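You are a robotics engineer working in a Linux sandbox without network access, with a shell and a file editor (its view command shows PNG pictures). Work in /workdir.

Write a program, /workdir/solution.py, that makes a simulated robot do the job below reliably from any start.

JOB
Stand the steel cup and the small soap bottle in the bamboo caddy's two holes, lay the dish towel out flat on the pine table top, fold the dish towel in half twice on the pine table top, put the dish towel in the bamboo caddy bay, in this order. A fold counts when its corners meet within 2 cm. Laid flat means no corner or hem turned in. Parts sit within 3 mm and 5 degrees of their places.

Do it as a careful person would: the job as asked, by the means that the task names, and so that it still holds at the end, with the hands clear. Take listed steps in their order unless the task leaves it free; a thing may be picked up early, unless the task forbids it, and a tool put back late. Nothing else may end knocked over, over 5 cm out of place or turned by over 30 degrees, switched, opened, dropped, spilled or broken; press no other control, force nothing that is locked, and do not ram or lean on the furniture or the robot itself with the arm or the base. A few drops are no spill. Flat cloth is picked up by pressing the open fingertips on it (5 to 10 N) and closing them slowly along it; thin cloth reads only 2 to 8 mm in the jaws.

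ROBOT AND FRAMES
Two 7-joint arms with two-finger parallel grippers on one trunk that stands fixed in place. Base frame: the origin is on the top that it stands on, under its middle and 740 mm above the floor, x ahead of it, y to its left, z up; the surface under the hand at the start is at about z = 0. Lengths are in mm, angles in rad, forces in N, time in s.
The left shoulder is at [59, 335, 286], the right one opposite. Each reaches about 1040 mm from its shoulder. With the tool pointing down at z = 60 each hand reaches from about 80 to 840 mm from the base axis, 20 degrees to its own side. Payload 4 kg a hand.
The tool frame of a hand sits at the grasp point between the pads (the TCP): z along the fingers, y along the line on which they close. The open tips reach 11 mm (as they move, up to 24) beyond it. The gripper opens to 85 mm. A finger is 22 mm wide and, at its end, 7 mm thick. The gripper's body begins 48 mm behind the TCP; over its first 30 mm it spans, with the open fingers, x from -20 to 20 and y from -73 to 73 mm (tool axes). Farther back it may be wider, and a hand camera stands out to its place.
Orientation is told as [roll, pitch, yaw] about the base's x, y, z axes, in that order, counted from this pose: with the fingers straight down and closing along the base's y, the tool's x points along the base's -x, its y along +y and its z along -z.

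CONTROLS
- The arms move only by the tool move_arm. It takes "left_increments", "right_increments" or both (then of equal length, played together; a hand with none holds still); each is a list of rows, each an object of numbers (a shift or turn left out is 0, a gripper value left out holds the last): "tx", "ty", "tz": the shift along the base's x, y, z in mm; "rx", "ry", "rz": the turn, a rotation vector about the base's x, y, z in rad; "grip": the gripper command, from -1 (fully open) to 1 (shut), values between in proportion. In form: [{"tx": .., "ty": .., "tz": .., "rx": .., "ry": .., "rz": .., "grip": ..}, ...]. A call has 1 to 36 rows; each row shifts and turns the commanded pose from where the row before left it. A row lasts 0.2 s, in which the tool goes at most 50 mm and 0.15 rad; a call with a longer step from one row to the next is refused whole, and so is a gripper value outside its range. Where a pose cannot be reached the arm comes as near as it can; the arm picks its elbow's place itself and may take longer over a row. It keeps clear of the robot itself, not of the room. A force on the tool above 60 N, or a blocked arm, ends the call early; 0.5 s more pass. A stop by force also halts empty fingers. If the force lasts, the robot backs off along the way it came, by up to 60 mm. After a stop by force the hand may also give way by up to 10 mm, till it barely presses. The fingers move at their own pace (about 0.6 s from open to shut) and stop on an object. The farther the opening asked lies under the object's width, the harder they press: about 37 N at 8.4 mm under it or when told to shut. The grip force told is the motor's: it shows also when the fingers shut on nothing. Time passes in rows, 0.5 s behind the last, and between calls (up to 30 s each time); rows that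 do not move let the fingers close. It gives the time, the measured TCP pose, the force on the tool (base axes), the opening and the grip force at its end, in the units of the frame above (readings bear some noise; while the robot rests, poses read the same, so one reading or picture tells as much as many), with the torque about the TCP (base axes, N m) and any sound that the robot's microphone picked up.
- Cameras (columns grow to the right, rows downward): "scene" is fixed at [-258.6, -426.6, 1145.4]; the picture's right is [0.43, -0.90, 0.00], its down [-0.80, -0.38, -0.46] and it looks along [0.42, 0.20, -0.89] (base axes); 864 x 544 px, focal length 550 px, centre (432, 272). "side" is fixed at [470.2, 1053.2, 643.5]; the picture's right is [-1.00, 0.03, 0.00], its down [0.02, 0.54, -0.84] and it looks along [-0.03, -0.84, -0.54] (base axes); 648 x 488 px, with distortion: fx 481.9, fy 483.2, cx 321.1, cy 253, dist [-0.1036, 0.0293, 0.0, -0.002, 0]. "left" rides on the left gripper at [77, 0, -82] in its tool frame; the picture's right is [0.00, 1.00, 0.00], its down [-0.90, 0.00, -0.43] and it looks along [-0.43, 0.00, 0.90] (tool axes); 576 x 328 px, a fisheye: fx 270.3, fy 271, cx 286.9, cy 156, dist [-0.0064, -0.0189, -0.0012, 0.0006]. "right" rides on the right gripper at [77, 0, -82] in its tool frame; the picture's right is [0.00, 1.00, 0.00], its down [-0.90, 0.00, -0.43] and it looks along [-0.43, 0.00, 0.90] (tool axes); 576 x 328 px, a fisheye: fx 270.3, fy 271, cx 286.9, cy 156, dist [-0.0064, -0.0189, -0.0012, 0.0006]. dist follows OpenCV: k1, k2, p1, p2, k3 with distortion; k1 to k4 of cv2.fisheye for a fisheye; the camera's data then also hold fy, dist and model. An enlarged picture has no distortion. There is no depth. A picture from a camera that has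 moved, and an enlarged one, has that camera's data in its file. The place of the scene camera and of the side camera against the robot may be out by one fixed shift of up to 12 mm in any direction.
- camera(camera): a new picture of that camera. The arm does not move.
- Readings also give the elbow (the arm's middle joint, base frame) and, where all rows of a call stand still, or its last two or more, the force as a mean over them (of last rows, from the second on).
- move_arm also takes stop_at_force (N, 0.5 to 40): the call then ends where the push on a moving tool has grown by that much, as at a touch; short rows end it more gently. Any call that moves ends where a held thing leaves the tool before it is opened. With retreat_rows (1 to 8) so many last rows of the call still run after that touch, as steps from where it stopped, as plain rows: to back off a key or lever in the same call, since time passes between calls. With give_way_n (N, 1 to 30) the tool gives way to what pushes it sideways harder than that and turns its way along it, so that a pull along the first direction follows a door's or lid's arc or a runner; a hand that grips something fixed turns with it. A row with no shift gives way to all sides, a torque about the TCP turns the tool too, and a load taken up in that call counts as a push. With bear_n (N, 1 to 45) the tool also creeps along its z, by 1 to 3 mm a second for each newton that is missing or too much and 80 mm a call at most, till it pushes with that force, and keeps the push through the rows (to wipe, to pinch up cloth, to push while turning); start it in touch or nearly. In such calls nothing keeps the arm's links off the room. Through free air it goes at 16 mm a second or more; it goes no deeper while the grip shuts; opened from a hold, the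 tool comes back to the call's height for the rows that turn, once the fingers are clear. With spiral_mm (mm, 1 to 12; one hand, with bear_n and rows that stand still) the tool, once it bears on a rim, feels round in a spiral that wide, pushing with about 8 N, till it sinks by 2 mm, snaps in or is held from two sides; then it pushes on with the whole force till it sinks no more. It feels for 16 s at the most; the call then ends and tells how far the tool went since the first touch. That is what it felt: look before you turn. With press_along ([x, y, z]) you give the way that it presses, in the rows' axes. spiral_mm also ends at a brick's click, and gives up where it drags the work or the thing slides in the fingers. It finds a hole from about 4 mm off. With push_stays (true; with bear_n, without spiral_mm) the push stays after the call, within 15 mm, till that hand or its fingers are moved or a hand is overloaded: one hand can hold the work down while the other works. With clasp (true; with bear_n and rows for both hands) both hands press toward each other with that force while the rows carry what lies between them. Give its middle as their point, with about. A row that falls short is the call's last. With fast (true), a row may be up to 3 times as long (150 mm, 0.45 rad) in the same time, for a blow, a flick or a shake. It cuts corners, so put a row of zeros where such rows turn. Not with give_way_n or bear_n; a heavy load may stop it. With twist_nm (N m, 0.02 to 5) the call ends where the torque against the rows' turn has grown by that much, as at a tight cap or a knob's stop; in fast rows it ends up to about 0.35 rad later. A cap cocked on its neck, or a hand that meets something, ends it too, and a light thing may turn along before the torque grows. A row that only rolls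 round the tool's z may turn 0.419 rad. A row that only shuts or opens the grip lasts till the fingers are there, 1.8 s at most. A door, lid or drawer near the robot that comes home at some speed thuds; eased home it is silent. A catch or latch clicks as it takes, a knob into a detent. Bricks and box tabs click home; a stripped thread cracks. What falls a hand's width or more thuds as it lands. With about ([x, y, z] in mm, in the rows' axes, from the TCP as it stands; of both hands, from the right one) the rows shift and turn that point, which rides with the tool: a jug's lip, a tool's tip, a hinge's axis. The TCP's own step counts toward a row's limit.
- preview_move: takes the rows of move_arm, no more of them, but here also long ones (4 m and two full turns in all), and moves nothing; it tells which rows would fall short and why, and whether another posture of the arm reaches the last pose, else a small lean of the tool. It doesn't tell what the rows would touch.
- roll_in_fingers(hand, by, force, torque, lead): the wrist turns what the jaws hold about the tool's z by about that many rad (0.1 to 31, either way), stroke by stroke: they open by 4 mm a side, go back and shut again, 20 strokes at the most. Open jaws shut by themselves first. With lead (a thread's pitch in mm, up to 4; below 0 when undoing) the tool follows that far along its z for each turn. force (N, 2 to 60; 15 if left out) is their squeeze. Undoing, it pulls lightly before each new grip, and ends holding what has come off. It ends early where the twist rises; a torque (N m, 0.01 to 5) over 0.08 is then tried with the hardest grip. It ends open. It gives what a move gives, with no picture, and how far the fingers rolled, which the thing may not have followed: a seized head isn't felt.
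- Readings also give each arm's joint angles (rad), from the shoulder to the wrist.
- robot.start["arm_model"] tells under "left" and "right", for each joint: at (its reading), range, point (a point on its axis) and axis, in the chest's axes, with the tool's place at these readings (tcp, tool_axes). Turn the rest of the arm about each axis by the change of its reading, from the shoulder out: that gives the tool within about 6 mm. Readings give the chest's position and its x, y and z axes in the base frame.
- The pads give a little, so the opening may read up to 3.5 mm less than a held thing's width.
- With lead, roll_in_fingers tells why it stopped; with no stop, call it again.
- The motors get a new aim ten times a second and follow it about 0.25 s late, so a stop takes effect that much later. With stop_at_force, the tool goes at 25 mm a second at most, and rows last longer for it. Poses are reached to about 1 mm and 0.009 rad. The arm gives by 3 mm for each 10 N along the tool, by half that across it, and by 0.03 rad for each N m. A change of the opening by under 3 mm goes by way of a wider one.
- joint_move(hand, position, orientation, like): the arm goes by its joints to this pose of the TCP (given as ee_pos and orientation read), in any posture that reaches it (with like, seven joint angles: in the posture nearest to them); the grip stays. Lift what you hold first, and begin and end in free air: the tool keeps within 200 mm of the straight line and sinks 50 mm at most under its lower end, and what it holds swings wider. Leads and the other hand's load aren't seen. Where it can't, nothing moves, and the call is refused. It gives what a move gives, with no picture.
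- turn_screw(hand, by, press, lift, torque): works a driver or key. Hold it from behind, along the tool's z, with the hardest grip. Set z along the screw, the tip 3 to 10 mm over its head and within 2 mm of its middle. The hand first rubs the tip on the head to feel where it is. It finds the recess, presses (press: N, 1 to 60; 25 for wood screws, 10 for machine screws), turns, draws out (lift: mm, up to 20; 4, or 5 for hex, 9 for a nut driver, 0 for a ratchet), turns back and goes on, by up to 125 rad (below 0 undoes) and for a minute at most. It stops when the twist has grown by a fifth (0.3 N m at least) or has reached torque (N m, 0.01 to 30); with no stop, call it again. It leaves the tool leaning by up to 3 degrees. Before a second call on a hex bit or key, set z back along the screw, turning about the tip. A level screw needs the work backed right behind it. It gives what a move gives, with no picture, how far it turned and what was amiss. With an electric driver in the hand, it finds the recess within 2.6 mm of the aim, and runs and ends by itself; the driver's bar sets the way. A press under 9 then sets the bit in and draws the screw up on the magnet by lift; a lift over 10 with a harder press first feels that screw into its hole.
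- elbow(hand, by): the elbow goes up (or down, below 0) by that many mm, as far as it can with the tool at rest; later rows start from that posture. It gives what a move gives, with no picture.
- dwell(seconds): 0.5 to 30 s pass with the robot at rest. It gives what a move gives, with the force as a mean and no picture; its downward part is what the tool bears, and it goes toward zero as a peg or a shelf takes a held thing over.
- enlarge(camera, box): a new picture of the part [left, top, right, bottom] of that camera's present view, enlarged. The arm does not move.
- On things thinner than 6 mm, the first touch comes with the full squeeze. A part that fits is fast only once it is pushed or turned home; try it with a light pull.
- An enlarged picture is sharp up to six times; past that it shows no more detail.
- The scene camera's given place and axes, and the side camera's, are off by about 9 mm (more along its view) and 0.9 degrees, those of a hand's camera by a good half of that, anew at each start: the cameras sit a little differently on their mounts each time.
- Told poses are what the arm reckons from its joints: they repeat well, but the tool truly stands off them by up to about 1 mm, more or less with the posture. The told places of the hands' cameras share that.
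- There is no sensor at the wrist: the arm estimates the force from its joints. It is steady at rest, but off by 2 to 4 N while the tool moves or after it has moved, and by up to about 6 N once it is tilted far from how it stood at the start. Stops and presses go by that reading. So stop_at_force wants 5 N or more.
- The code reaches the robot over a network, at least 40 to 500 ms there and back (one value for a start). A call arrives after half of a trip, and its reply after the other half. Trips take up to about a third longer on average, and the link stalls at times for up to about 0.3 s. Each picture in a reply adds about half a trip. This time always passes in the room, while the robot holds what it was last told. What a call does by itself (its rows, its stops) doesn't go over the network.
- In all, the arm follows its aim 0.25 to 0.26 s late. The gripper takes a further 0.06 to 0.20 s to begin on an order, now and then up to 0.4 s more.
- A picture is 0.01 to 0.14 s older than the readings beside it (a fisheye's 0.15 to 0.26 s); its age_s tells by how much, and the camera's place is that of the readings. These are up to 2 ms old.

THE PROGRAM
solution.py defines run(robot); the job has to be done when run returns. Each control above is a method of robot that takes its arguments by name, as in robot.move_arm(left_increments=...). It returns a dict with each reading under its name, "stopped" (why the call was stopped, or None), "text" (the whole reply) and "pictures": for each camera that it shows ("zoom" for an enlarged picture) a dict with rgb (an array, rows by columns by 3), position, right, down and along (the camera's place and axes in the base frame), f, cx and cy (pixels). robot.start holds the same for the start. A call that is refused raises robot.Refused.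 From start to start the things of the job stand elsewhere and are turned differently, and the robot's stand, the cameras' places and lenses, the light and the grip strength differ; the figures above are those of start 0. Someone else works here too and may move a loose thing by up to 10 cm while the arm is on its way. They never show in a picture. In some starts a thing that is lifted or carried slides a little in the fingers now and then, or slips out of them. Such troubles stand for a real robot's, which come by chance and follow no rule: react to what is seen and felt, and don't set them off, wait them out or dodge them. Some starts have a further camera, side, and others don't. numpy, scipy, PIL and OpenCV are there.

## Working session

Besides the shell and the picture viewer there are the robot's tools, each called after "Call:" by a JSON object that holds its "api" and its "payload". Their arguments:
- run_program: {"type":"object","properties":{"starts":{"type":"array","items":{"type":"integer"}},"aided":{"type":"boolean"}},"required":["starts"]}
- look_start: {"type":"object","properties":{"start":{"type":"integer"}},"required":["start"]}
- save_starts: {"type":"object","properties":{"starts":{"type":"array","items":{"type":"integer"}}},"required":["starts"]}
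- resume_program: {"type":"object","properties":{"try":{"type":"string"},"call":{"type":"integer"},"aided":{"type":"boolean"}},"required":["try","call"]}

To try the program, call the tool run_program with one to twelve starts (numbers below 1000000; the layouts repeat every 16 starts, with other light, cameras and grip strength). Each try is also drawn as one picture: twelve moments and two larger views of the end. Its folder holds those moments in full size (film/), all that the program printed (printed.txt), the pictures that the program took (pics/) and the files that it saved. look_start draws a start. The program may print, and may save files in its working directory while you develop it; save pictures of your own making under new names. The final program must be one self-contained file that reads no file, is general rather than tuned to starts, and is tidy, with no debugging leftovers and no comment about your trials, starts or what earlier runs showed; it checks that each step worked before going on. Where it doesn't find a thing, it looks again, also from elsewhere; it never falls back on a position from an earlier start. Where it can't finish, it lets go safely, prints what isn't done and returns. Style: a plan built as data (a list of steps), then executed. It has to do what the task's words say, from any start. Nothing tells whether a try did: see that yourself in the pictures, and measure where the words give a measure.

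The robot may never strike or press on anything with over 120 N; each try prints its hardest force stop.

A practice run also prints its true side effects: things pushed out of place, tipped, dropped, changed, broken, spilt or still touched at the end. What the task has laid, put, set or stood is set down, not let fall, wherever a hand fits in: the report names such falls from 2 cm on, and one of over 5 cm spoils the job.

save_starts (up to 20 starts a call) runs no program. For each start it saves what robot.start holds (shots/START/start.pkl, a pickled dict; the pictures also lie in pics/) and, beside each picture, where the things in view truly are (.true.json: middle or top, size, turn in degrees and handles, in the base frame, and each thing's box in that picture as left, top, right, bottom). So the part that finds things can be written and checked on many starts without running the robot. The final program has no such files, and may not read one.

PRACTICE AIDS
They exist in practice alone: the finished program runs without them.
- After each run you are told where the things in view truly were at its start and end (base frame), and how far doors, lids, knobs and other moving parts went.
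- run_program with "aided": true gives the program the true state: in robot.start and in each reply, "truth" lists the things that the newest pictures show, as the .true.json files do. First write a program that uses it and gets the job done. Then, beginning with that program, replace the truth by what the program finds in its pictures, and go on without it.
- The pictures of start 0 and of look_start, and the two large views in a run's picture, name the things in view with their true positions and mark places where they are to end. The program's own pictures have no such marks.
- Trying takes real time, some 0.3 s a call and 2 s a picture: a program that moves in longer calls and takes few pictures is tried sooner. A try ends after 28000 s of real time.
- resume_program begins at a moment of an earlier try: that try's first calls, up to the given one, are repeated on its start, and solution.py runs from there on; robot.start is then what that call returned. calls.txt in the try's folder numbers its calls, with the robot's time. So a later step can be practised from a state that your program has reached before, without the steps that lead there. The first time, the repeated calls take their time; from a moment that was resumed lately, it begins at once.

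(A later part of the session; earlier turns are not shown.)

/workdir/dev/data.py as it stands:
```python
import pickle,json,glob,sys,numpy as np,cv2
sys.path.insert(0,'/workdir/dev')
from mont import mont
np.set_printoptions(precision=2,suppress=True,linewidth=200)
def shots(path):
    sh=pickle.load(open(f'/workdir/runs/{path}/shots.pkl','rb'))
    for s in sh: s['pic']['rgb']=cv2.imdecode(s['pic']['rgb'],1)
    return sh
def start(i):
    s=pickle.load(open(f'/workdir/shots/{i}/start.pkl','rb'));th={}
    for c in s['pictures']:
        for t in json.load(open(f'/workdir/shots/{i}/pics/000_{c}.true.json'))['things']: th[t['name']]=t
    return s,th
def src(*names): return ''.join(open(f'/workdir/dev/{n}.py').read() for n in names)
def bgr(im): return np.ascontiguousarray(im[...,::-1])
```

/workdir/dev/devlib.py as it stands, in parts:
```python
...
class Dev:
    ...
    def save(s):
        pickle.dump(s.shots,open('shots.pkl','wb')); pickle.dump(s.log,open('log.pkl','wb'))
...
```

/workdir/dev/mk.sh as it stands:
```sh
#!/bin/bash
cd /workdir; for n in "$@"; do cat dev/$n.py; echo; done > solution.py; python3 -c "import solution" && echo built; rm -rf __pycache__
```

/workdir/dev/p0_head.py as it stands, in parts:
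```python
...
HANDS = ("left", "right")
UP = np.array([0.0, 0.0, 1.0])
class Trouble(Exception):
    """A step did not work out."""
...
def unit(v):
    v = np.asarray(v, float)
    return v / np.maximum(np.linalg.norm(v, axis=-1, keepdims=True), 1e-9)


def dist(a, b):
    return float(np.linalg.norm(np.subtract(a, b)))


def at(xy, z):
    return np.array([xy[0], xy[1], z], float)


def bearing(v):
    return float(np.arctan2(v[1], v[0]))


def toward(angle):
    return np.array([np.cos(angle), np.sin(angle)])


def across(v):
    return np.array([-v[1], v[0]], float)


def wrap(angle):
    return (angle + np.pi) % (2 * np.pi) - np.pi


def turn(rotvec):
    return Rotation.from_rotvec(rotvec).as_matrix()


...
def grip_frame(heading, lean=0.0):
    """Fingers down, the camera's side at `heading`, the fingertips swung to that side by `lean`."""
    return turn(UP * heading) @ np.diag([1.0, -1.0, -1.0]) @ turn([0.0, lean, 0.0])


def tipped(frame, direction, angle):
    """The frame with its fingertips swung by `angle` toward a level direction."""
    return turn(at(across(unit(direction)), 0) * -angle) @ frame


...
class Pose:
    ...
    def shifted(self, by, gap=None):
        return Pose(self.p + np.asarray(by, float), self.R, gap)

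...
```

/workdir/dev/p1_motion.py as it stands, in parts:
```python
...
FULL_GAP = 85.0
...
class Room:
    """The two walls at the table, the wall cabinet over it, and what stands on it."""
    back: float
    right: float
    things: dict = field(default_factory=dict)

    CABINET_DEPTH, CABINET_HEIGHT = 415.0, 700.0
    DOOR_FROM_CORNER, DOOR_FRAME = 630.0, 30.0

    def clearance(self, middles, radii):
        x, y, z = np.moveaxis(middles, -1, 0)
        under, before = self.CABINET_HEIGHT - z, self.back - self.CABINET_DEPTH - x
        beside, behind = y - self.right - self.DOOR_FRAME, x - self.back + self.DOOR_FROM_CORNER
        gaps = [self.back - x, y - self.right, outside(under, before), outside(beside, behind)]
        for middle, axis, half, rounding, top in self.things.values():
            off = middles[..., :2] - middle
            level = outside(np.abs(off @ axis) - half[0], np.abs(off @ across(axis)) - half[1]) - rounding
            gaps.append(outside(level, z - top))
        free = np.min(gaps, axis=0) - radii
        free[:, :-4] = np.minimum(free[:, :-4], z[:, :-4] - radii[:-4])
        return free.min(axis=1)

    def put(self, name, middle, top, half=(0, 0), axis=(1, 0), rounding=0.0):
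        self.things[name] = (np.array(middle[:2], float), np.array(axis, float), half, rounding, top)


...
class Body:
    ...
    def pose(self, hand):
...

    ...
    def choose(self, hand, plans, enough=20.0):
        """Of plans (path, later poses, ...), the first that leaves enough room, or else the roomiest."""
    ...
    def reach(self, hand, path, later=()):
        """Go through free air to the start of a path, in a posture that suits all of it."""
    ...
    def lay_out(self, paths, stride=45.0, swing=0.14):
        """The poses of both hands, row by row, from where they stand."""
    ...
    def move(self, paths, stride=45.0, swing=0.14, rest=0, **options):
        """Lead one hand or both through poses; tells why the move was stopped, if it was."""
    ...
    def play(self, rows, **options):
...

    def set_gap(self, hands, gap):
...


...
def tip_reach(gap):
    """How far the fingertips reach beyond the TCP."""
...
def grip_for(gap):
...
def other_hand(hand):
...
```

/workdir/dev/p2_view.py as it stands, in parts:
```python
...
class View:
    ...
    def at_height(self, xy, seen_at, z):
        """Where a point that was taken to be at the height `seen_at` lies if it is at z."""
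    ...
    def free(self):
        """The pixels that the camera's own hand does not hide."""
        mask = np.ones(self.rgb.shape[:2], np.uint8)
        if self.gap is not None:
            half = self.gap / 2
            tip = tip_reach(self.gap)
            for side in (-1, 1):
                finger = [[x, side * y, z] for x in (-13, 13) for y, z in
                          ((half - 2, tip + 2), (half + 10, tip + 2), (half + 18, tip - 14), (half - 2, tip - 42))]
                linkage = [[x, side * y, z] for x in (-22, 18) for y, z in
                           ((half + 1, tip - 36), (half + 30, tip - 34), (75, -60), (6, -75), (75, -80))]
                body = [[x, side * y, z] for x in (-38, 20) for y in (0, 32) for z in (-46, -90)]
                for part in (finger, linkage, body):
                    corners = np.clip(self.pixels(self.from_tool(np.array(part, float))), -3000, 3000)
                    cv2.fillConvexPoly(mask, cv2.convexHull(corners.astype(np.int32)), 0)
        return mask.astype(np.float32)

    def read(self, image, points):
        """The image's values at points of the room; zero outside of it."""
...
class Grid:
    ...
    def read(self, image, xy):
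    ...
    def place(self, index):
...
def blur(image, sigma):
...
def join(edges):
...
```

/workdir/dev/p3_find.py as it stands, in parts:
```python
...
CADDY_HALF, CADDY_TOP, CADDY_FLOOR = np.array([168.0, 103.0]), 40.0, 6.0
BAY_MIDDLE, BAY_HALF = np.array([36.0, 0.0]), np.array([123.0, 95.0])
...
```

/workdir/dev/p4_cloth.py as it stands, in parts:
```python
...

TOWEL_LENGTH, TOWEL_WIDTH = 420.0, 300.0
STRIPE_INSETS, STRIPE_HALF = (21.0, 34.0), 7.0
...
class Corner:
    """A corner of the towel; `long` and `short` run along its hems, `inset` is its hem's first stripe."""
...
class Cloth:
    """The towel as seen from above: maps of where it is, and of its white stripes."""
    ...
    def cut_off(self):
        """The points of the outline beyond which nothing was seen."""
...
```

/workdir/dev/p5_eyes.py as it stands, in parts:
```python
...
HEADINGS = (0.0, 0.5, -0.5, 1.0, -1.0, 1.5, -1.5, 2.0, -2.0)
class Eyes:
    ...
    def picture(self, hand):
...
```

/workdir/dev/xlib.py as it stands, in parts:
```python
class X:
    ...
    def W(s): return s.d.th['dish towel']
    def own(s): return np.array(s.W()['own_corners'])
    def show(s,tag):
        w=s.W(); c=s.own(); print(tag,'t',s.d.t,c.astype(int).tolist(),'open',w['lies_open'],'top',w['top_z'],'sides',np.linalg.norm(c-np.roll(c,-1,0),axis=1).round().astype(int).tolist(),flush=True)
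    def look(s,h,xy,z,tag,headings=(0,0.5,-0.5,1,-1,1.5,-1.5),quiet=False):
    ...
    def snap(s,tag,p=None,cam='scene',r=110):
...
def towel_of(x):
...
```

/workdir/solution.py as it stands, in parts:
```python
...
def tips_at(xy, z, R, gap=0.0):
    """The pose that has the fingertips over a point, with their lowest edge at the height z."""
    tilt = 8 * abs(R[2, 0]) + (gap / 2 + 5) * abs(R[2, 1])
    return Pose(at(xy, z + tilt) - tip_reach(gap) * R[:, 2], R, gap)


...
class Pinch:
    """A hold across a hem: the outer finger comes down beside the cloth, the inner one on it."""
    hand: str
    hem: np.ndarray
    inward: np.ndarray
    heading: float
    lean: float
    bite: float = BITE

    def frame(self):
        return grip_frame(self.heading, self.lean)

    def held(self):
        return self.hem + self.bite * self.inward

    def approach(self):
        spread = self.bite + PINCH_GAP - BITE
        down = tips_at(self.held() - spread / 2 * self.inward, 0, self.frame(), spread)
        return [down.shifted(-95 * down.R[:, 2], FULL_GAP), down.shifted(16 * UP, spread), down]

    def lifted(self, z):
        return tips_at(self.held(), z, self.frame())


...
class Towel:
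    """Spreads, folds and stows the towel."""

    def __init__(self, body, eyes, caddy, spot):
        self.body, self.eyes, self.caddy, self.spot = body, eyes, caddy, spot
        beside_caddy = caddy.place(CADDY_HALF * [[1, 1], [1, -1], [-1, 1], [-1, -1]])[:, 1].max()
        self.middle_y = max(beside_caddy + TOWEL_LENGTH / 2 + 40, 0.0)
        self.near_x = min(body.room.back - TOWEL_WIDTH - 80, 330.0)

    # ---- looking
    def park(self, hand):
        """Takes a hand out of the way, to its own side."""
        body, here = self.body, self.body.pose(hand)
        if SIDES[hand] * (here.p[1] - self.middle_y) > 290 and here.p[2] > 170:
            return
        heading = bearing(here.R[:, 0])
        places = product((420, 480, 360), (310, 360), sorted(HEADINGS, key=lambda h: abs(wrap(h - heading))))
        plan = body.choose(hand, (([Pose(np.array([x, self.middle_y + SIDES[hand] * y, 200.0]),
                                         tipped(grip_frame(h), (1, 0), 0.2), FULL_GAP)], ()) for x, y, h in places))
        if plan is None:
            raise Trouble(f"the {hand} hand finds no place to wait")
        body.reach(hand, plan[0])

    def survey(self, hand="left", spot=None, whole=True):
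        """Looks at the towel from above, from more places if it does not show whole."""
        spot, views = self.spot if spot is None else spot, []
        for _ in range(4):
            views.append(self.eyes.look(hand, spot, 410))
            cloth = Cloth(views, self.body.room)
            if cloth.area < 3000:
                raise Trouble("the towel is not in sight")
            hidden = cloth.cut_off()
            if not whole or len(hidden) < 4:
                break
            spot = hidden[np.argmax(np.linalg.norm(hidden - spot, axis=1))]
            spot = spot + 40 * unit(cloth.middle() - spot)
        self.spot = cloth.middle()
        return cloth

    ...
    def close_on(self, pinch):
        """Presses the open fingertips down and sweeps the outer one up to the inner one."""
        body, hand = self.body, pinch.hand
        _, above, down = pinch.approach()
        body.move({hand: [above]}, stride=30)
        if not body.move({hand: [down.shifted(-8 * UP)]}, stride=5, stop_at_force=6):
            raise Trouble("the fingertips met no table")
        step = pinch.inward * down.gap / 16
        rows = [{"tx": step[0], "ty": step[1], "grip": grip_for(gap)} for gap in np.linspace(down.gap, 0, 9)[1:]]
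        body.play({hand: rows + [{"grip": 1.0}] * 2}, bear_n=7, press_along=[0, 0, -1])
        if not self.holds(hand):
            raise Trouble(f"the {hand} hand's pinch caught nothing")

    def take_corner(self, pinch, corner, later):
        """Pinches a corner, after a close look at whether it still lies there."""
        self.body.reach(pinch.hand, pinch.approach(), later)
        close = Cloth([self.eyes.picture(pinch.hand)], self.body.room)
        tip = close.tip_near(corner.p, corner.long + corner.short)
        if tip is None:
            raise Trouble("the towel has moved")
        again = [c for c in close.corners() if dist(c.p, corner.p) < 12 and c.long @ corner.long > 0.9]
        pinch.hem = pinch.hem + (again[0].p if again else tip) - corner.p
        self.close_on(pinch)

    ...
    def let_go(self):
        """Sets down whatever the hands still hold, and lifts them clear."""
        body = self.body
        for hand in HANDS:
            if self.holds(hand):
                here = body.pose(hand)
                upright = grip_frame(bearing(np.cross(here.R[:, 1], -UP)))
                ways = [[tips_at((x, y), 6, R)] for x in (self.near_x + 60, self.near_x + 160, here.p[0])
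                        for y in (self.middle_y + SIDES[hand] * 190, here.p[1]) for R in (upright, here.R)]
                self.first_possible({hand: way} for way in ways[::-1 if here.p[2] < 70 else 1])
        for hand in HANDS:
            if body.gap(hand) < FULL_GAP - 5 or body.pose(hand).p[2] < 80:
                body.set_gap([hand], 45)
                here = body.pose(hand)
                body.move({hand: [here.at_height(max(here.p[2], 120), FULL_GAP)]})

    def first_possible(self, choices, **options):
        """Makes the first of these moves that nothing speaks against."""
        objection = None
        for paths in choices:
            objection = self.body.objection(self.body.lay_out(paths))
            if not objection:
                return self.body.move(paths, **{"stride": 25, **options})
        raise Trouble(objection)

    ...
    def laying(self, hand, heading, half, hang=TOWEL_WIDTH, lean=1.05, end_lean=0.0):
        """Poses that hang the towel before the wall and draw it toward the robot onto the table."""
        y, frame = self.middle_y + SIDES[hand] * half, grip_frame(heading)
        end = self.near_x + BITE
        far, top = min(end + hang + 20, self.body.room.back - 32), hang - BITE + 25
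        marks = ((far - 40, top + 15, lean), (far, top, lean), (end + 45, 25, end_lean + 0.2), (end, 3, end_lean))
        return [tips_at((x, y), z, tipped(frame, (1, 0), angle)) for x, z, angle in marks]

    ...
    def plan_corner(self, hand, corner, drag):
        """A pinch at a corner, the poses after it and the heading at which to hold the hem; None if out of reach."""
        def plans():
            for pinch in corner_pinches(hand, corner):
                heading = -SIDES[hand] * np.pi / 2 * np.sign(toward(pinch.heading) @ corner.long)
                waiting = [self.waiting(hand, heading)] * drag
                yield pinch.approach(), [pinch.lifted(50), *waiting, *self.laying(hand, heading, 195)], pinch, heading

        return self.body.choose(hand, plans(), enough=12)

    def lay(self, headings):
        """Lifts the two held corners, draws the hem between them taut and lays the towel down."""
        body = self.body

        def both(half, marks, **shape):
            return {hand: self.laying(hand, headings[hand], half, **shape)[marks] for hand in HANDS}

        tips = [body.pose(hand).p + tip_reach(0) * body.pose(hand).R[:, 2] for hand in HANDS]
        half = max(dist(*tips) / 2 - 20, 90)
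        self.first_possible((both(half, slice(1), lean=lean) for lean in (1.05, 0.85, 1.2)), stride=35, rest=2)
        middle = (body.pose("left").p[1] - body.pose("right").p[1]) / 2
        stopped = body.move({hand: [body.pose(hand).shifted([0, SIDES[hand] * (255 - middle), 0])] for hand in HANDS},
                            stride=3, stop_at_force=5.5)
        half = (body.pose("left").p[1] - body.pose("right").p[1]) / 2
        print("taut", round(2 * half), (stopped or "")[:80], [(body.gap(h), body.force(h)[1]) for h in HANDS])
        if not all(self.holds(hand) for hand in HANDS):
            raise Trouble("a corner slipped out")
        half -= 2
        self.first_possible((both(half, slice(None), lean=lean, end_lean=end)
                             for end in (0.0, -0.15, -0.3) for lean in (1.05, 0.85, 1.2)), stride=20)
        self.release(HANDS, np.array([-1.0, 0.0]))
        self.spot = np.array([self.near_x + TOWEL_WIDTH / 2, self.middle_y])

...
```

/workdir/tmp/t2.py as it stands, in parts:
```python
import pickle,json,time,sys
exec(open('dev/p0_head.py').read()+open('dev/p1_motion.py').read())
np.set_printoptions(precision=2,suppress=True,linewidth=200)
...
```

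View /workdir/tmp/a.png

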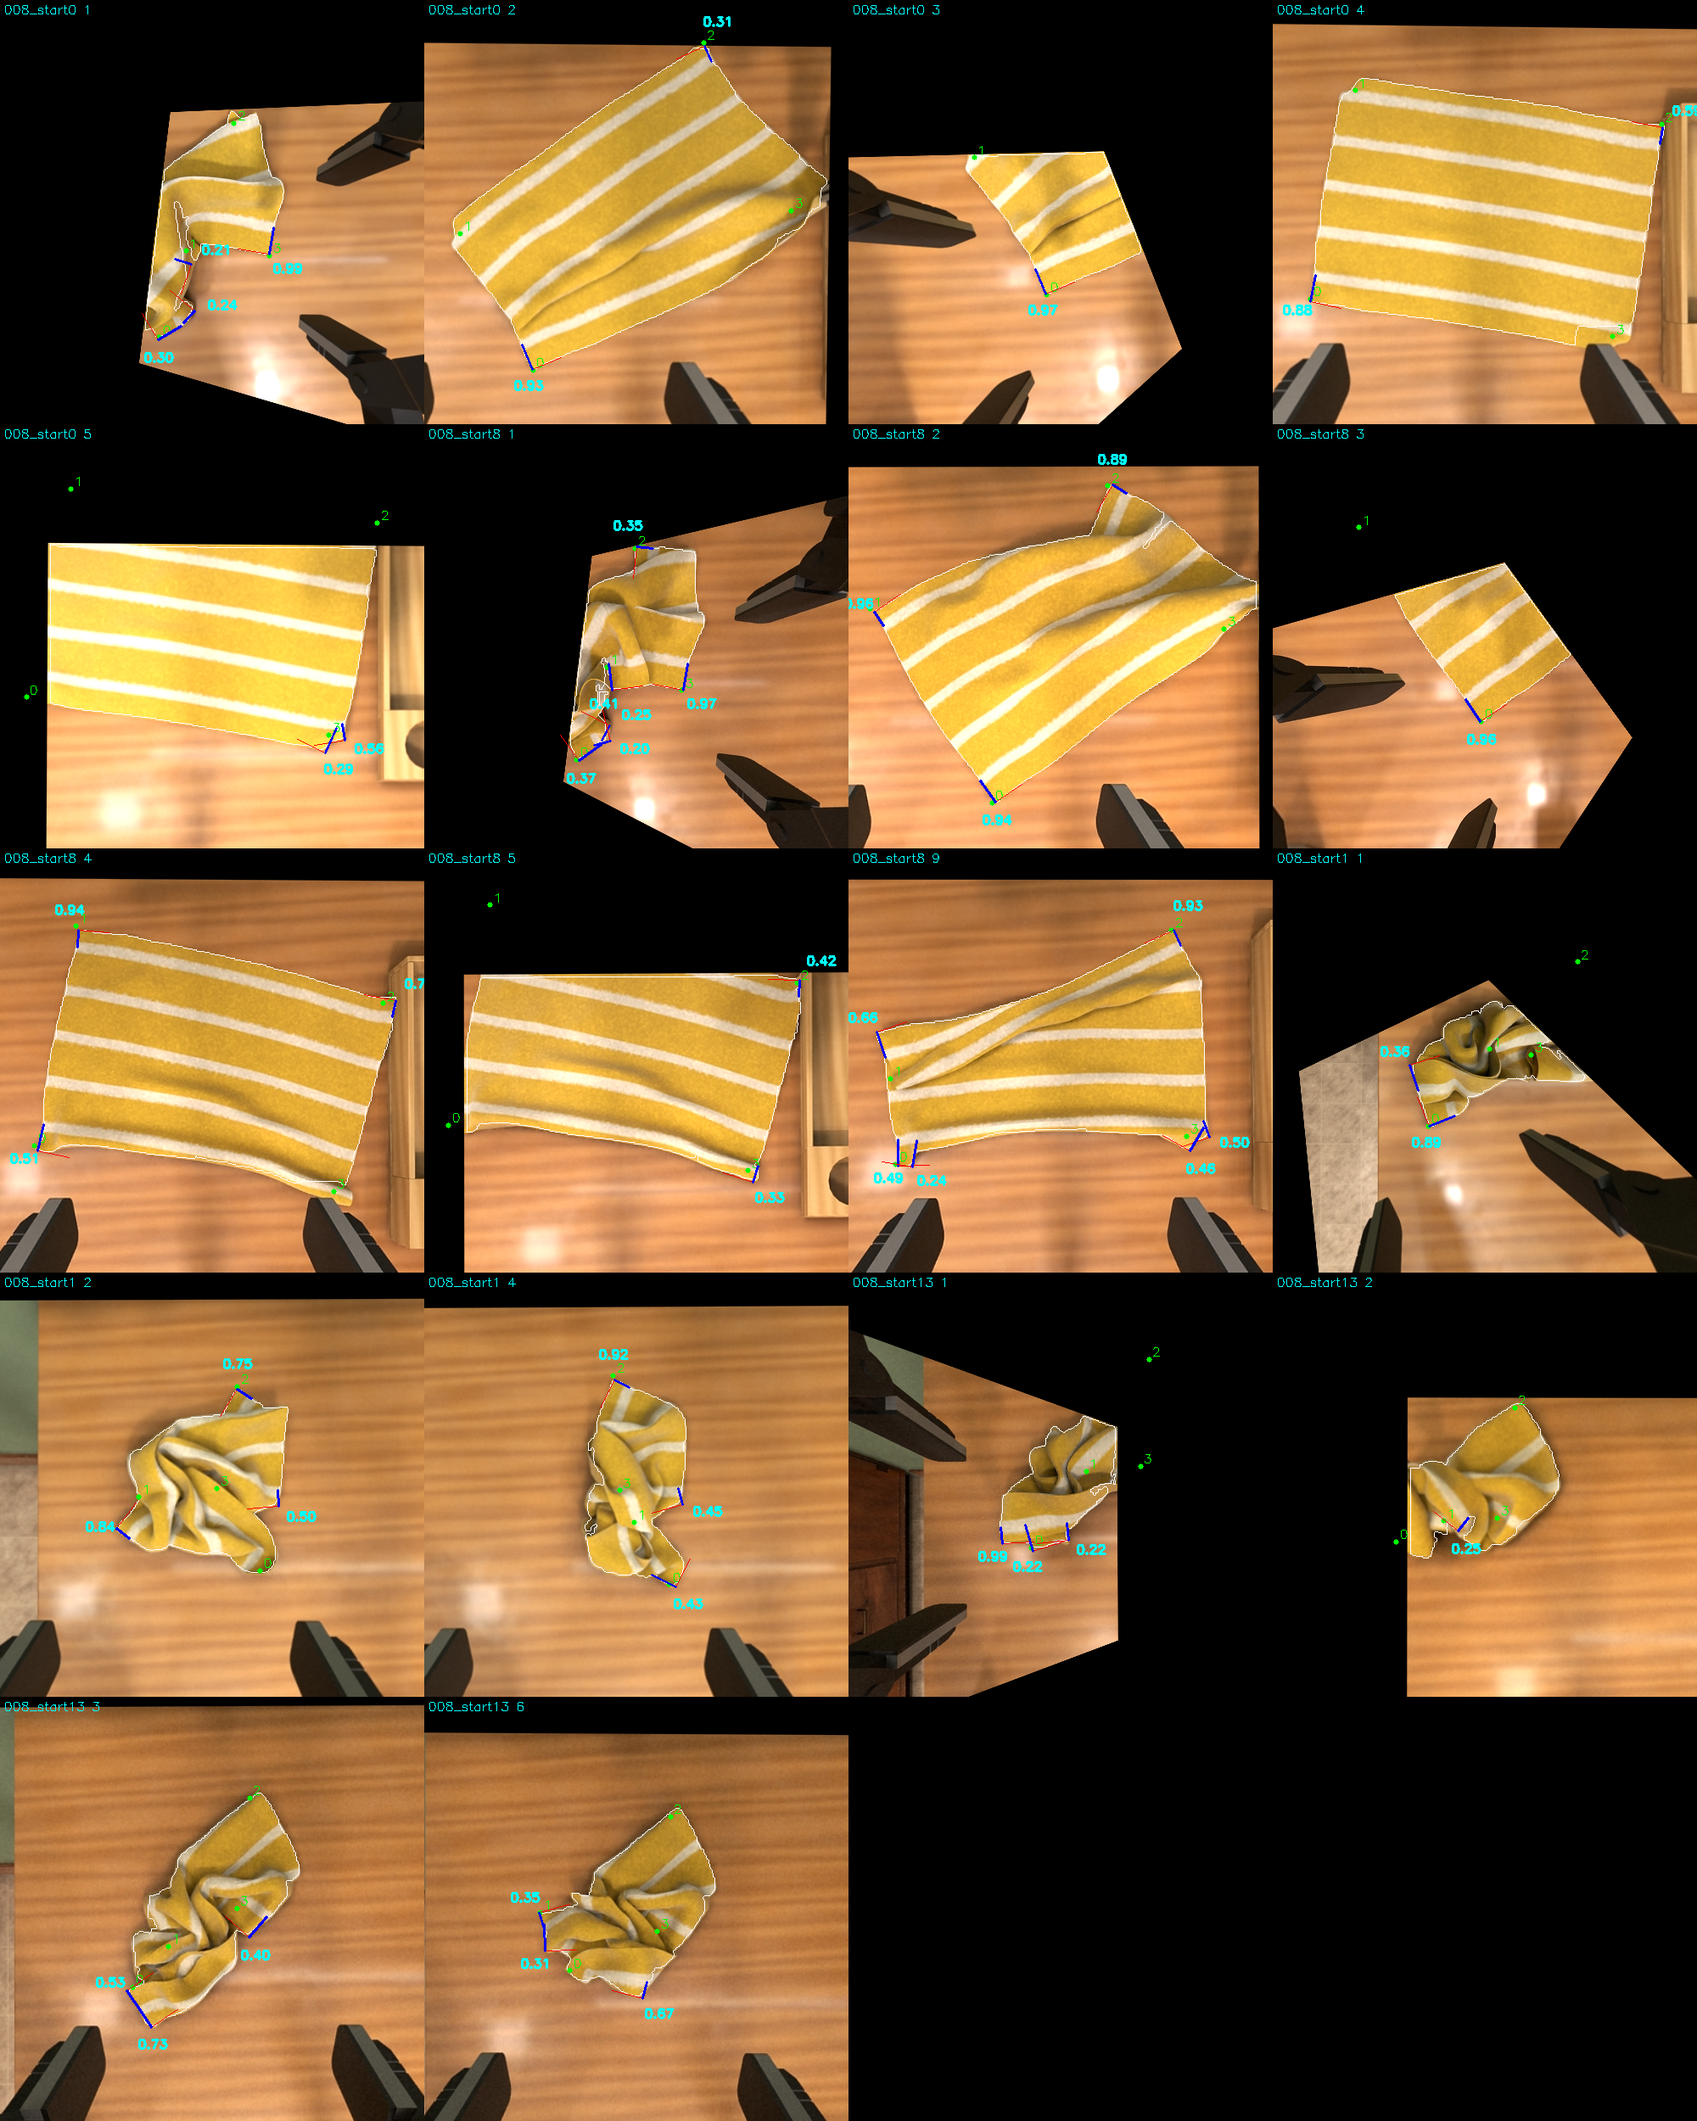

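```bash
cd /workdir; python3 - <<'E'
s=open('dev/p1_motion.py').read()
s=s.replace("CABINET_DEPTH, CABINET_HEIGHT = 415.0, 700.0","CABINET_DEPTH, CABINET_HEIGHT = 415.0, 662.0")
s=s.replace('"""The two walls at the table, the wall cabinet over it, and what stands on it."""','"""The two walls at the table, the wall cabinet with its lamp over it, and what stands on it."""')
open('dev/p1_motion.py','w').write(s)
s=open('dev/p2_view.py').read()
s=s.replace("""                finger = [[x, side * y, z] for x in (-13, 13) for y, z in
                          ((half - 2, tip + 2), (half + 10, tip + 2), (half + 18, tip - 14), (half - 2, tip - 42))]
""","""                finger = [[x * width, side * (half + y), tip + z] for x in (-1, 1) for width, y, z in
                          ((7, -1, 1), (9.5, 8, 0.5), (12, -1, -6), (12, 9, -5), (12, 16, -18), (12, -1, -42))]
""")
open('dev/p2_view.py','w').write(s)
s=open('dev/p4_cloth.py').read()
s=s.replace("TOWEL_LENGTH, TOWEL_WIDTH = 420.0, 300.0","TOWEL_LENGTH, TOWEL_WIDTH = 400.0, 280.0")
s+='''
    def grain(self):
        """The direction in which the stripes mostly run."""
        inside = ndimage.binary_erosion(self.mask, iterations=4)
        along_x, along_y = (slope[inside] for slope in np.gradient(blur(self.white, 1.5)))
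        return across(toward(np.angle(((along_x + 1j * along_y) ** 2).sum()) / 2))

    def tips(self):
        """The four outermost tips, in pairs that share a long side; true corners where these show."""
        outline, long, corners = self.outline(), self.grain(), self.corners(0.15)
        sides = []
        for short in (across(long), -across(long)):
            sides.append([])
            for along in (long, -long):
                tip = outline[np.argmin(outline @ (along + short))]
                true = [c for c in corners if dist(c.p, tip) < 10 + 50 * c.score and c.long @ along > 0.5]
                sides[-1].append(true[0] if true else Corner(tip, along, short, 0.0, 0.0))
        return sides
'''
open('dev/p4_cloth.py','w').write(s)
E
cat > dev/p7_towel.py <<'E'
# ---------------------------------------------------------------- handling the towel

PINCH_GAP, BITE, CORNER_INSET = 44.0, 32.0, 14.0
SIDES = {"left": 1.0, "right": -1.0}
AHEAD = np.array([1.0, 0.0])


def tips_at(xy, z, R, gap=0.0):
    """The pose that has the fingertips over a point, with their lowest edge at the height z."""
    tilt = 8 * abs(R[2, 0]) + (gap / 2 + 5) * abs(R[2, 1])
    return Pose(at(xy, z + tilt) - tip_reach(gap) * R[:, 2], R, gap)


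@dataclass
class Pinch:
    """A hold across a hem: the outer finger comes down beside the cloth, the inner one on it."""
    hand: str
    hem: np.ndarray
    inward: np.ndarray
    heading: float
    lean: float
    bite: float = BITE

    def frame(self):
        return grip_frame(self.heading, self.lean)

    def gap(self):
        return self.bite + PINCH_GAP - BITE

    def middle(self):
        return self.hem + (self.bite - self.gap() / 2) * self.inward

    def approach(self):
        down = tips_at(self.middle(), 0, self.frame(), self.gap())
        return [down.shifted(-95 * down.R[:, 2], FULL_GAP), down.shifted(16 * UP, self.gap()), down]

    def lifted(self, z):
        return tips_at(self.middle(), z, self.frame())


def pinches(hand, hem, inward, bite=BITE):
    """The ways of pinching a hem at a point, the squarest first."""
    for skew, lean in ((0, 0), (0, 0.25), (0, -0.25), (0, 0.5), (0, -0.5), (0.35, 0.3), (-0.35, 0.3),
                       (0.35, -0.3), (-0.35, -0.3), (0.35, 0.55), (-0.35, 0.55)):
        angle = bearing(inward) + skew
        for heading in sorted(wrap(angle + np.array([-0.5, 0.5]) * np.pi), key=lambda h: abs(h - 0.3 * SIDES[hand])):
            yield Pinch(hand, hem, toward(angle), heading, lean, bite)


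def corner_pinches(hand, corner):
    return pinches(hand, corner.p + (CORNER_INSET if corner.score else 22.0) * corner.long, corner.short)


class Towel:
    """Spreads, folds and stows the towel."""

    def __init__(self, body, eyes, caddy, spot):
        self.body, self.eyes, self.caddy, self.spot = body, eyes, caddy, spot
        beside_caddy = caddy.place(CADDY_HALF * [[1, 1], [1, -1], [-1, 1], [-1, -1]])[:, 1].max()
        self.middle_y = max(beside_caddy + TOWEL_LENGTH / 2 + 60, 0.0)
        self.near_x = min(body.room.back - TOWEL_WIDTH - 100, 310.0)

    # ---- looking

    def park(self, hand):
        """Takes a hand out of the way, to its own side."""
        body, here = self.body, self.body.pose(hand)
        if SIDES[hand] * (here.p[1] - self.middle_y) > 290 and here.p[2] > 170:
            return
        heading = bearing(here.R[:, 0])
        places = product((420, 480, 360), (310, 360), sorted(HEADINGS, key=lambda h: abs(wrap(h - heading))))
        plan = body.choose(hand, (([Pose(np.array([x, self.middle_y + SIDES[hand] * y, 200.0]),
                                         tipped(grip_frame(h), AHEAD, 0.2), FULL_GAP)], ()) for x, y, h in places))
        if plan is None:
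            raise Trouble(f"the {hand} hand finds no place to wait")
        body.reach(hand, plan[0])

    def survey(self, height=410.0):
        """Looks at the towel from above, from more places if it does not show whole."""
        spot, views = self.spot, []
        self.park("right")
        for _ in range(4):
            views.append(self.eyes.look("left", spot, height))
            cloth = Cloth(views, self.body.room)
            if cloth.area < 3000:
                raise Trouble("the towel is not in sight")
            hidden = cloth.cut_off()
            if len(hidden) < 4:
                break
            spot = hidden[np.argmax(np.linalg.norm(hidden - spot, axis=1))]
            spot = spot + 90 * unit(cloth.middle() - spot)
        self.spot = cloth.middle()
        return cloth

    # ---- holding

    def holds(self, hand):
        return 0.7 < self.body.gap(hand) < 25

    def tips(self, hand):
        here = self.body.pose(hand)
        return here.p + tip_reach(self.body.gap(hand)) * here.R[:, 2]

    def close_on(self, pinch):
        """Presses the open fingertips down and closes them slowly."""
        body, hand = self.body, pinch.hand
        _, above, down = pinch.approach()
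        body.move({hand: [above]}, stride=30)
        if not body.move({hand: [down.shifted(-8 * UP)]}, stride=5, stop_at_force=6):
            raise Trouble("the fingertips met no table")
        rows = [{"grip": grip_for(gap)} for gap in np.linspace(down.gap - 4, 0, 8)] + [{"grip": 1.0}] * 2
        body.play({hand: rows}, bear_n=7, press_along=[0, 0, -1])
        print(f"[{hand[0]} {pinch.lean} {body.gap(hand)}]", end=" ")
        if not self.holds(hand):
            raise Trouble(f"the {hand} hand's pinch caught nothing")

    def take(self, pinch, later):
        """Pinches a hem, after a close look at whether it still lies there."""
        self.body.reach(pinch.hand, pinch.approach(), later)
        close = Cloth([self.eyes.picture(pinch.hand)], self.body.room)
        if close.area > 500:
            outline = close.outline() - pinch.hem
            outline = outline[(np.abs(outline @ across(pinch.inward)) < 6) & (np.abs(outline @ pinch.inward) < 18)]
        if close.area <= 500 or not len(outline):
            raise Trouble("the towel has moved")
        pinch.hem = pinch.hem + np.median(outline @ pinch.inward) * pinch.inward
        self.close_on(pinch)

    def release(self, hands, gap=70.0):
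        """Opens the fingers where they are and rises."""
        body = self.body
        body.play({hand: [{"grip": grip_for(g)} for g in np.linspace(0, gap, 5)[1:]] for hand in hands})
        body.move({hand: [body.pose(hand).shifted(30 * UP), body.pose(hand).shifted(100 * UP, FULL_GAP)]
                   for hand in hands}, stride=25)

    def let_go(self):
        """Sets down whatever the hands still hold, and lifts them clear."""
        body = self.body
        holding = [hand for hand in HANDS if self.holds(hand)]
        if any(self.tips(hand)[2] > 30 for hand in holding):
            def lowered(hand, x, upright):
                R = body.pose(hand).R
                y = self.tips(hand)[1] if x is None or len(holding) > 1 else self.middle_y + SIDES[hand] * 150
                return [tips_at((x or self.tips(hand)[0], y), 8, levelled(R) if upright else R)]

            self.first_possible({hand: lowered(hand, x, upright) for hand in holding}
                                for x in (self.near_x + 80, self.near_x + 170, None) for upright in (True, False))
        for hand in HANDS:
            if body.gap(hand) < FULL_GAP - 5 or body.pose(hand).p[2] < 80:
                body.set_gap([hand], 45)
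                here = body.pose(hand)
                body.move({hand: [here.at_height(max(here.p[2], 120), FULL_GAP)]})

    def first_possible(self, choices, **options):
        """Makes the first of these moves that nothing speaks against."""
        objection = None
        for paths in choices:
            objection = self.body.objection(self.body.lay_out(paths))
            if not objection:
                return self.body.move(paths, **{"stride": 25, **options})
        raise Trouble(objection)

    # ---- spreading

    def pull(self, cloth):
        """Draws one side of the towel far across the table, which opens a heap."""
        body, middle = self.body, cloth.middle()
        hand = "right" if middle[1] > self.middle_y + 60 else "left"
        goal = np.array([self.near_x + 160, self.middle_y + (-200 if hand == "right" else 380)])
        way, outline = unit(goal - middle), cloth.outline()
        lead = (outline @ way).max()
        choices = [(c.p @ way - lead + 150 * c.score - 40, corner_pinches(hand, c)) for c in cloth.corners(0.5)]
        for angle in (0, 0.4, -0.4, 0.8, -0.8):
            outward = toward(bearing(way) + angle)
            tip = outline[np.argmax(outline @ outward)]
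            choices.append((tip @ way - lead, pinches(hand, tip, -outward)))

        def plans():
            for _, ways in sorted(choices, key=lambda choice: -choice[0]):
                for pinch in ways:
                    frame = grip_frame(pinch.heading + wrap(bearing(-way) - bearing(pinch.inward)) / 2)
                    between = (pinch.middle() + goal) / 2
                    yield pinch.approach(), [pinch.lifted(40), tips_at(between, 90, frame),
                                             tips_at(goal - 40 * way, 40, frame), tips_at(goal, 8, frame)], pinch

        self.park(other_hand(hand))
        plan = body.choose(hand, plans(), enough=12)
        if plan is None:
            raise Trouble("no side of the towel is in reach")
        self.take(plan[2], plan[1])
        body.move({hand: plan[1]}, stride=25)
        self.release([hand])
        self.spot = goal - 200 * way

    def laying(self, hand, heading, half, lean=1.05, end_lean=0.0):
        """Poses that hang the towel before the wall and draw it toward the robot onto the table."""
        y, frame = self.middle_y + SIDES[hand] * half, grip_frame(heading)
        end = self.near_x + BITE
        far, top = min(end + TOWEL_WIDTH + 80, self.body.room.back - 32), TOWEL_WIDTH + 15
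        marks = ((far - 30, top + 10, lean), (far, top - 10, lean), (end + 50, 25, end_lean + 0.2), (end, 8, end_lean))
        return [tips_at((x, y), z, tipped(frame, AHEAD, angle)) for x, z, angle in marks]

    def plan_lay(self, hand, corner):
        """A pinch at a corner, the poses after it and the heading at which to hold the hem; None if out of reach."""
        def plans():
            for pinch in corner_pinches(hand, corner):
                heading = -SIDES[hand] * np.pi / 2 * np.sign(toward(pinch.heading) @ corner.long)
                for end_lean in (0.0, -0.3):
                    yield pinch.approach(), [pinch.lifted(50), *self.laying(hand, heading, 190, end_lean=end_lean)], pinch, heading

        return self.body.choose(hand, plans(), enough=12)

    def lay(self, pair):
        """Takes two tips of a long side, draws the hem between them taut and lays the towel down.

        False if they are out of reach.
        """
        body, pair = self.body, dict(zip(HANDS, sorted(pair, key=lambda corner: -corner.p[1])))
        self.park("left")
        plans = {hand: self.plan_lay(hand, pair[hand]) for hand in HANDS}
        if not all(plans.values()):
            return False
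        for hand in HANDS:
            self.take(plans[hand][2], plans[hand][1])
        body.move({hand: plans[hand][1][:1] for hand in HANDS}, stride=25)

        def both(half, marks, **shape):
            return {hand: self.laying(hand, plans[hand][3], half, **shape)[marks] for hand in HANDS}

        half = min(dist(*map(self.tips, HANDS)) / 2 - 15, 170)
        self.first_possible((both(half, slice(1), lean=lean) for lean in (1.05, 0.85, 1.2)), stride=35)
        body.move({hand: [body.pose(hand).shifted([0, SIDES[hand] * (191 - half), 0])] for hand in HANDS},
                  stride=4, stop_at_force=5.5)
        half = (self.tips("left")[1] - self.tips("right")[1]) / 2
        print("taut", round(2 * half), end=" ")
        self.watch("hang")
        if not all(self.holds(hand) for hand in HANDS):
            raise Trouble("a corner slipped out")
        self.first_possible((both(half - 3, slice(1, None), lean=lean, end_lean=end)
                             for end in (0.0, -0.15, -0.3) for lean in (1.05, 0.85, 1.2)), stride=20)
        self.release(HANDS)
        self.spot = np.array([self.near_x + TOWEL_WIDTH / 2, self.middle_y])
        return True

    def watch(self, tag):
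        pass

    def spread_once(self, cloth):
        """One try at getting the towel flatter."""
        if cloth.area > 0.55 * TOWEL_LENGTH * TOWEL_WIDTH:
            sides = cloth.tips()
            print("tips", [[(np.round(c.p).astype(int).tolist(), int(c.inset), round(c.score, 2)) for c in s] for s in sides])
            for a, b in sorted(sides, key=lambda side: -sum(c.score for c in side)):
                if abs(a.p[1] - b.p[1]) > 150 and self.lay((a, b)):
                    return
        print("pull", round(cloth.area / TOWEL_LENGTH / TOWEL_WIDTH, 2), end=" ")
        self.pull(cloth)

    # ---- folding

    def folding(self, pinch, goal, height, end_lean):
        """Poses that carry a pinched hem over to the place `goal`."""
        way = unit(goal - pinch.hem)
        end, frame = goal - pinch.bite * way, grip_frame(pinch.heading + wrap(bearing(way) - bearing(pinch.inward)))
        half = dist(goal, pinch.hem) / 2
        top = 0.88 * (half - pinch.bite)
        marks = ((pinch.middle() + 12 * way, 18, 0), (goal - half * way, top, 0.5), (end - 25 * way, height + 22, 1), (end, height, 1))
        return [tips_at(xy, z, tipped(frame, -way, share * end_lean)) for xy, z, share in marks]


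def levelled(R):
    """The upright frame nearest to this one."""
    axis = np.cross(R[:, 2], -UP)
    return turn(unit(axis) * np.arccos(np.clip(-R[2, 2], -1, 1))) @ R
E
cat > dev/e9.py <<'E'
def truth_flat(x):
    c=x.own(); s=np.linalg.norm(c-np.roll(c,-1,0),axis=1)
    return x.W()['lies_open']>=0.96 and min(s[0],s[2])>266 and min(s[1],s[3])>386
def rel(t,hands,way,var):
    b=t.b if hasattr(t,'b') else t.body
    if var==0: t.release(hands)
    elif var==1:
        b.play({h:[{'grip':grip_for(g)} for g in (12,25,40,50)] for h in hands})
        b.move({h:[b.pose(h).shifted(at(30*way,25)),b.pose(h).shifted(at(35*way,100),85)] for h in hands},stride=20)
    else:
        b.play({h:[{'grip':grip_for(g)} for g in (10,20,30,30)] for h in hands})
        b.move({h:[b.pose(h).shifted(at(45*way,3)),b.pose(h).shifted(at(50*way,100),85)] for h in hands},stride=15)
def fold1(x,t,var):
    b=x.b; c=x.own()[:,:2]; far,near=((1,2),(0,3)) if c[1,0]>c[0,0] else ((0,3),(1,2))
    order=(0,1) if c[far[0],1]>c[far[1],1] else (1,0)
    t.park('left'); plans={}
    for h,k in zip(HANDS,order):
        F,N=c[far[k]],c[near[k]]; lo=unit(c[far[1-k]]-F); ln=unit(c[near[1-k]]-N)
        def ps():
            for p in pinches(h,F+14*lo,unit(N-F)):
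                for el in ((0.6,0.3,0,-0.3) if var==1 else (0,-0.3)):
                    yield p.approach(),t.folding(p,N+14*ln,10,el),p,el,k
        plans[h]=b.choose(h,ps(),12)
        if plans[h] is None: raise Trouble('fold1 no plan')
    for h in HANDS: t.take(plans[h][2],plans[h][1])
    x.snap('f1p'); c=x.own()[:,:2]
    def paths():
        o={}
        for h in HANDS:
            _,_,p,el,k=plans[h]; N=c[near[k]]; o[h]=t.folding(p,N+14*unit(c[near[1-k]]-N),10,el)
        return o
    print('f1 head',[(round(plans[h][2].heading,1),plans[h][3]) for h in HANDS])
    b.move({h:p[:3] for h,p in paths().items()},stride=20,rest=1)
    x.d.tag='f1v'
    for h in HANDS: t.eyes.picture(h)
    x.show('f1v'); c=x.own()[:,:2]
    b.move({h:p[3:] for h,p in paths().items()},stride=15,rest=1)
    rel(t,HANDS,unit(c[near[0]]-plans['left'][2].hem+c[near[1]]-plans['right'][2].hem),var)
    t.spot=c[list(near)].mean(0)+[70,0]
def fold2(x,t,var,inset):
    b=x.b; c=x.own()[:,:2]; A,B=(c[0]+c[1])/2,(c[2]+c[3])/2
    if A[1]<B[1]: A,B=B,A
    u=unit(B-A); v=across(u); v=v*np.sign(v[0]); A,B=A+inset*v,B+inset*v
    t.park('left')
    for h,F,N in (('right',A,B),('left',B,A),('right',B,A)):
        def ps():
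            for p in pinches(h,F,unit(N-F),36):
                for el in ((0.6,0.3,0) if var==1 else (0,0.3)): yield p.approach(),t.folding(p,N,14,el),p,el
        pl=b.choose(h,ps(),12)
        if pl: break
    else: raise Trouble('fold2 no plan')
    p=pl[2]; t.take(p,pl[1]); x.snap('f2p'); print('f2',h,round(p.heading,1),pl[3],np.round(F))
    def path():
        c=x.own()[:,:2]; N2=min(((c[0]+c[1])/2,(c[2]+c[3])/2),key=lambda q:dist(q,N)) if x.d.tag=='f2p' else None
        return t.folding(p,N2+inset*v,14,pl[3])
    pa=path(); b.move({h:pa[:2]},stride=20,rest=1); x.snap('f2m'); b.move({h:pa[2:3]},stride=20,rest=1); x.d.tag='f2v'; t.eyes.picture(h)
    b.move({h:pa[3:]},stride=15,rest=1); rel(t,[h],unit(N-F),var)
    t.spot=(3*N+F)/4+(70-inset)*v
    return unit(N-F)
def stow(x,t,cloth,way,var):
    b=x.b; o=cloth.outline(); mid=cloth.middle(); off=o-mid; o2=o[np.abs(off@across(way))<8]; spine=o2[np.argmin(o2@way)]
    bay=t.caddy.place(BAY_MIDDLE); h='right'; t.park('left'); b.room.things.pop('caddy')
    def ps():
        for p in pinches(h,spine,way,30):
            fr=grip_frame(p.heading+wrap(np.pi-bearing(p.inward))); end=bay+[100-25,0]
            for lean in (0.3,0.6):
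                yield p.approach(),[p.lifted(20),tips_at(spine+100*way,130,p.frame()),tips_at(spine+150*way,240,tipped(p.frame(),AHEAD,lean)),tips_at(bay+[-100,0],250,tipped(fr,AHEAD,lean)),
                   tips_at(bay+[-100,0],190,tipped(fr,AHEAD,lean)),tips_at(end+[-25,0],35,fr),tips_at(end,16,fr)],p
    pl=b.choose(h,ps(),12)
    if pl is None: raise Trouble('stow no plan')
    t.take(pl[2],pl[1]); x.snap('sp'); b.move({h:pl[1][:3]},stride=20,rest=2); x.snap('sh'); b.move({h:pl[1][3:4]},stride=25,rest=3); b.move({h:pl[1][4:]},stride=18,rest=1)
    t.release([h],44); x.d.tag='se'; t.eyes.look(h,bay,330); x.show('se'); print('bay',bay)
def run(robot):
    x=X(robot); b=x.b; d=x.d; t=towel_of(x); k=int(x.W()['centre'][0]); var=k%3; inset=(70,45)[k//3%2]; print('var',var,inset)
    t.watch=lambda tag:(x.snap(tag,p=(550,t.middle_y,150),r=140),setattr(d,'tag','w'))
    try:
        for n in range(6):
            d.tag=f's{n}'; cl=t.survey(); x.show(f's{n}'); d.tag=f'w{n}'
            if truth_flat(x): break
            if n==5 or d.t>260: return
            try: t.spread_once(cl)
            except Trouble as e:
                print('trouble',d.t,e); t.let_go()
        print('calls',len(d.log)); d.tag='f1t'; fold1(x,t,var); d.tag='f1'; t.survey(); x.show('f1'); print('calls',len(d.log))
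        d.tag='f2t'; way=fold2(x,t,var,inset); d.tag='f2'; cl=t.survey(330); x.show('f2'); print('calls',len(d.log))
        d.tag='st'; stow(x,t,cl,way,var)
    except Trouble as e: print('TROUBLE',e)
    finally: d.save()
E
python3 - <<'E'
s=open('/workdir/dev/xlib.py').read()
s=s.replace("""print(tag,'t',s.d.t,c.astype(int).tolist(),'open',w['lies_open'],'top',w['top_z'],'sides',np.linalg.norm(c-np.roll(c,-1,0),axis=1).round().astype(int).tolist(),flush=True)""",
"""print(tag,int(s.d.t),'|'.join(' '.join(map(str,p)) for p in c.astype(int)),'o',w['lies_open'],'top',int(w['top_z']),'s',*np.linalg.norm(c-np.roll(c,-1,0),axis=1).round().astype(int).tolist(),flush=True)""")
open('/workdir/dev/xlib.py','w').write(s)
E
dev/mk.sh p0_head p1_motion p2_view p3_find p4_cloth p5_eyes p7_towel devlib xlib e9
python3 - <<'E'
import sys; sys.path.insert(0,'/workdir/dev')
from data import *
for i in range(16):
    k=int(start(i)[1]['dish towel']['centre'][0]); print(i,k%3,(70,45)[k//3%2],end='; ')
E
```

```text
built
0 1 70; 1 0 70; 2 0 45; 3 0 45; 4 1 70; 5 2 45; 6 2 70; 7 1 45; 8 0 45; 9 0 70; 10 2 70; 11 2 70; 12 1 70; 13 1 70; 14 1 70; 15 0 70; 
```

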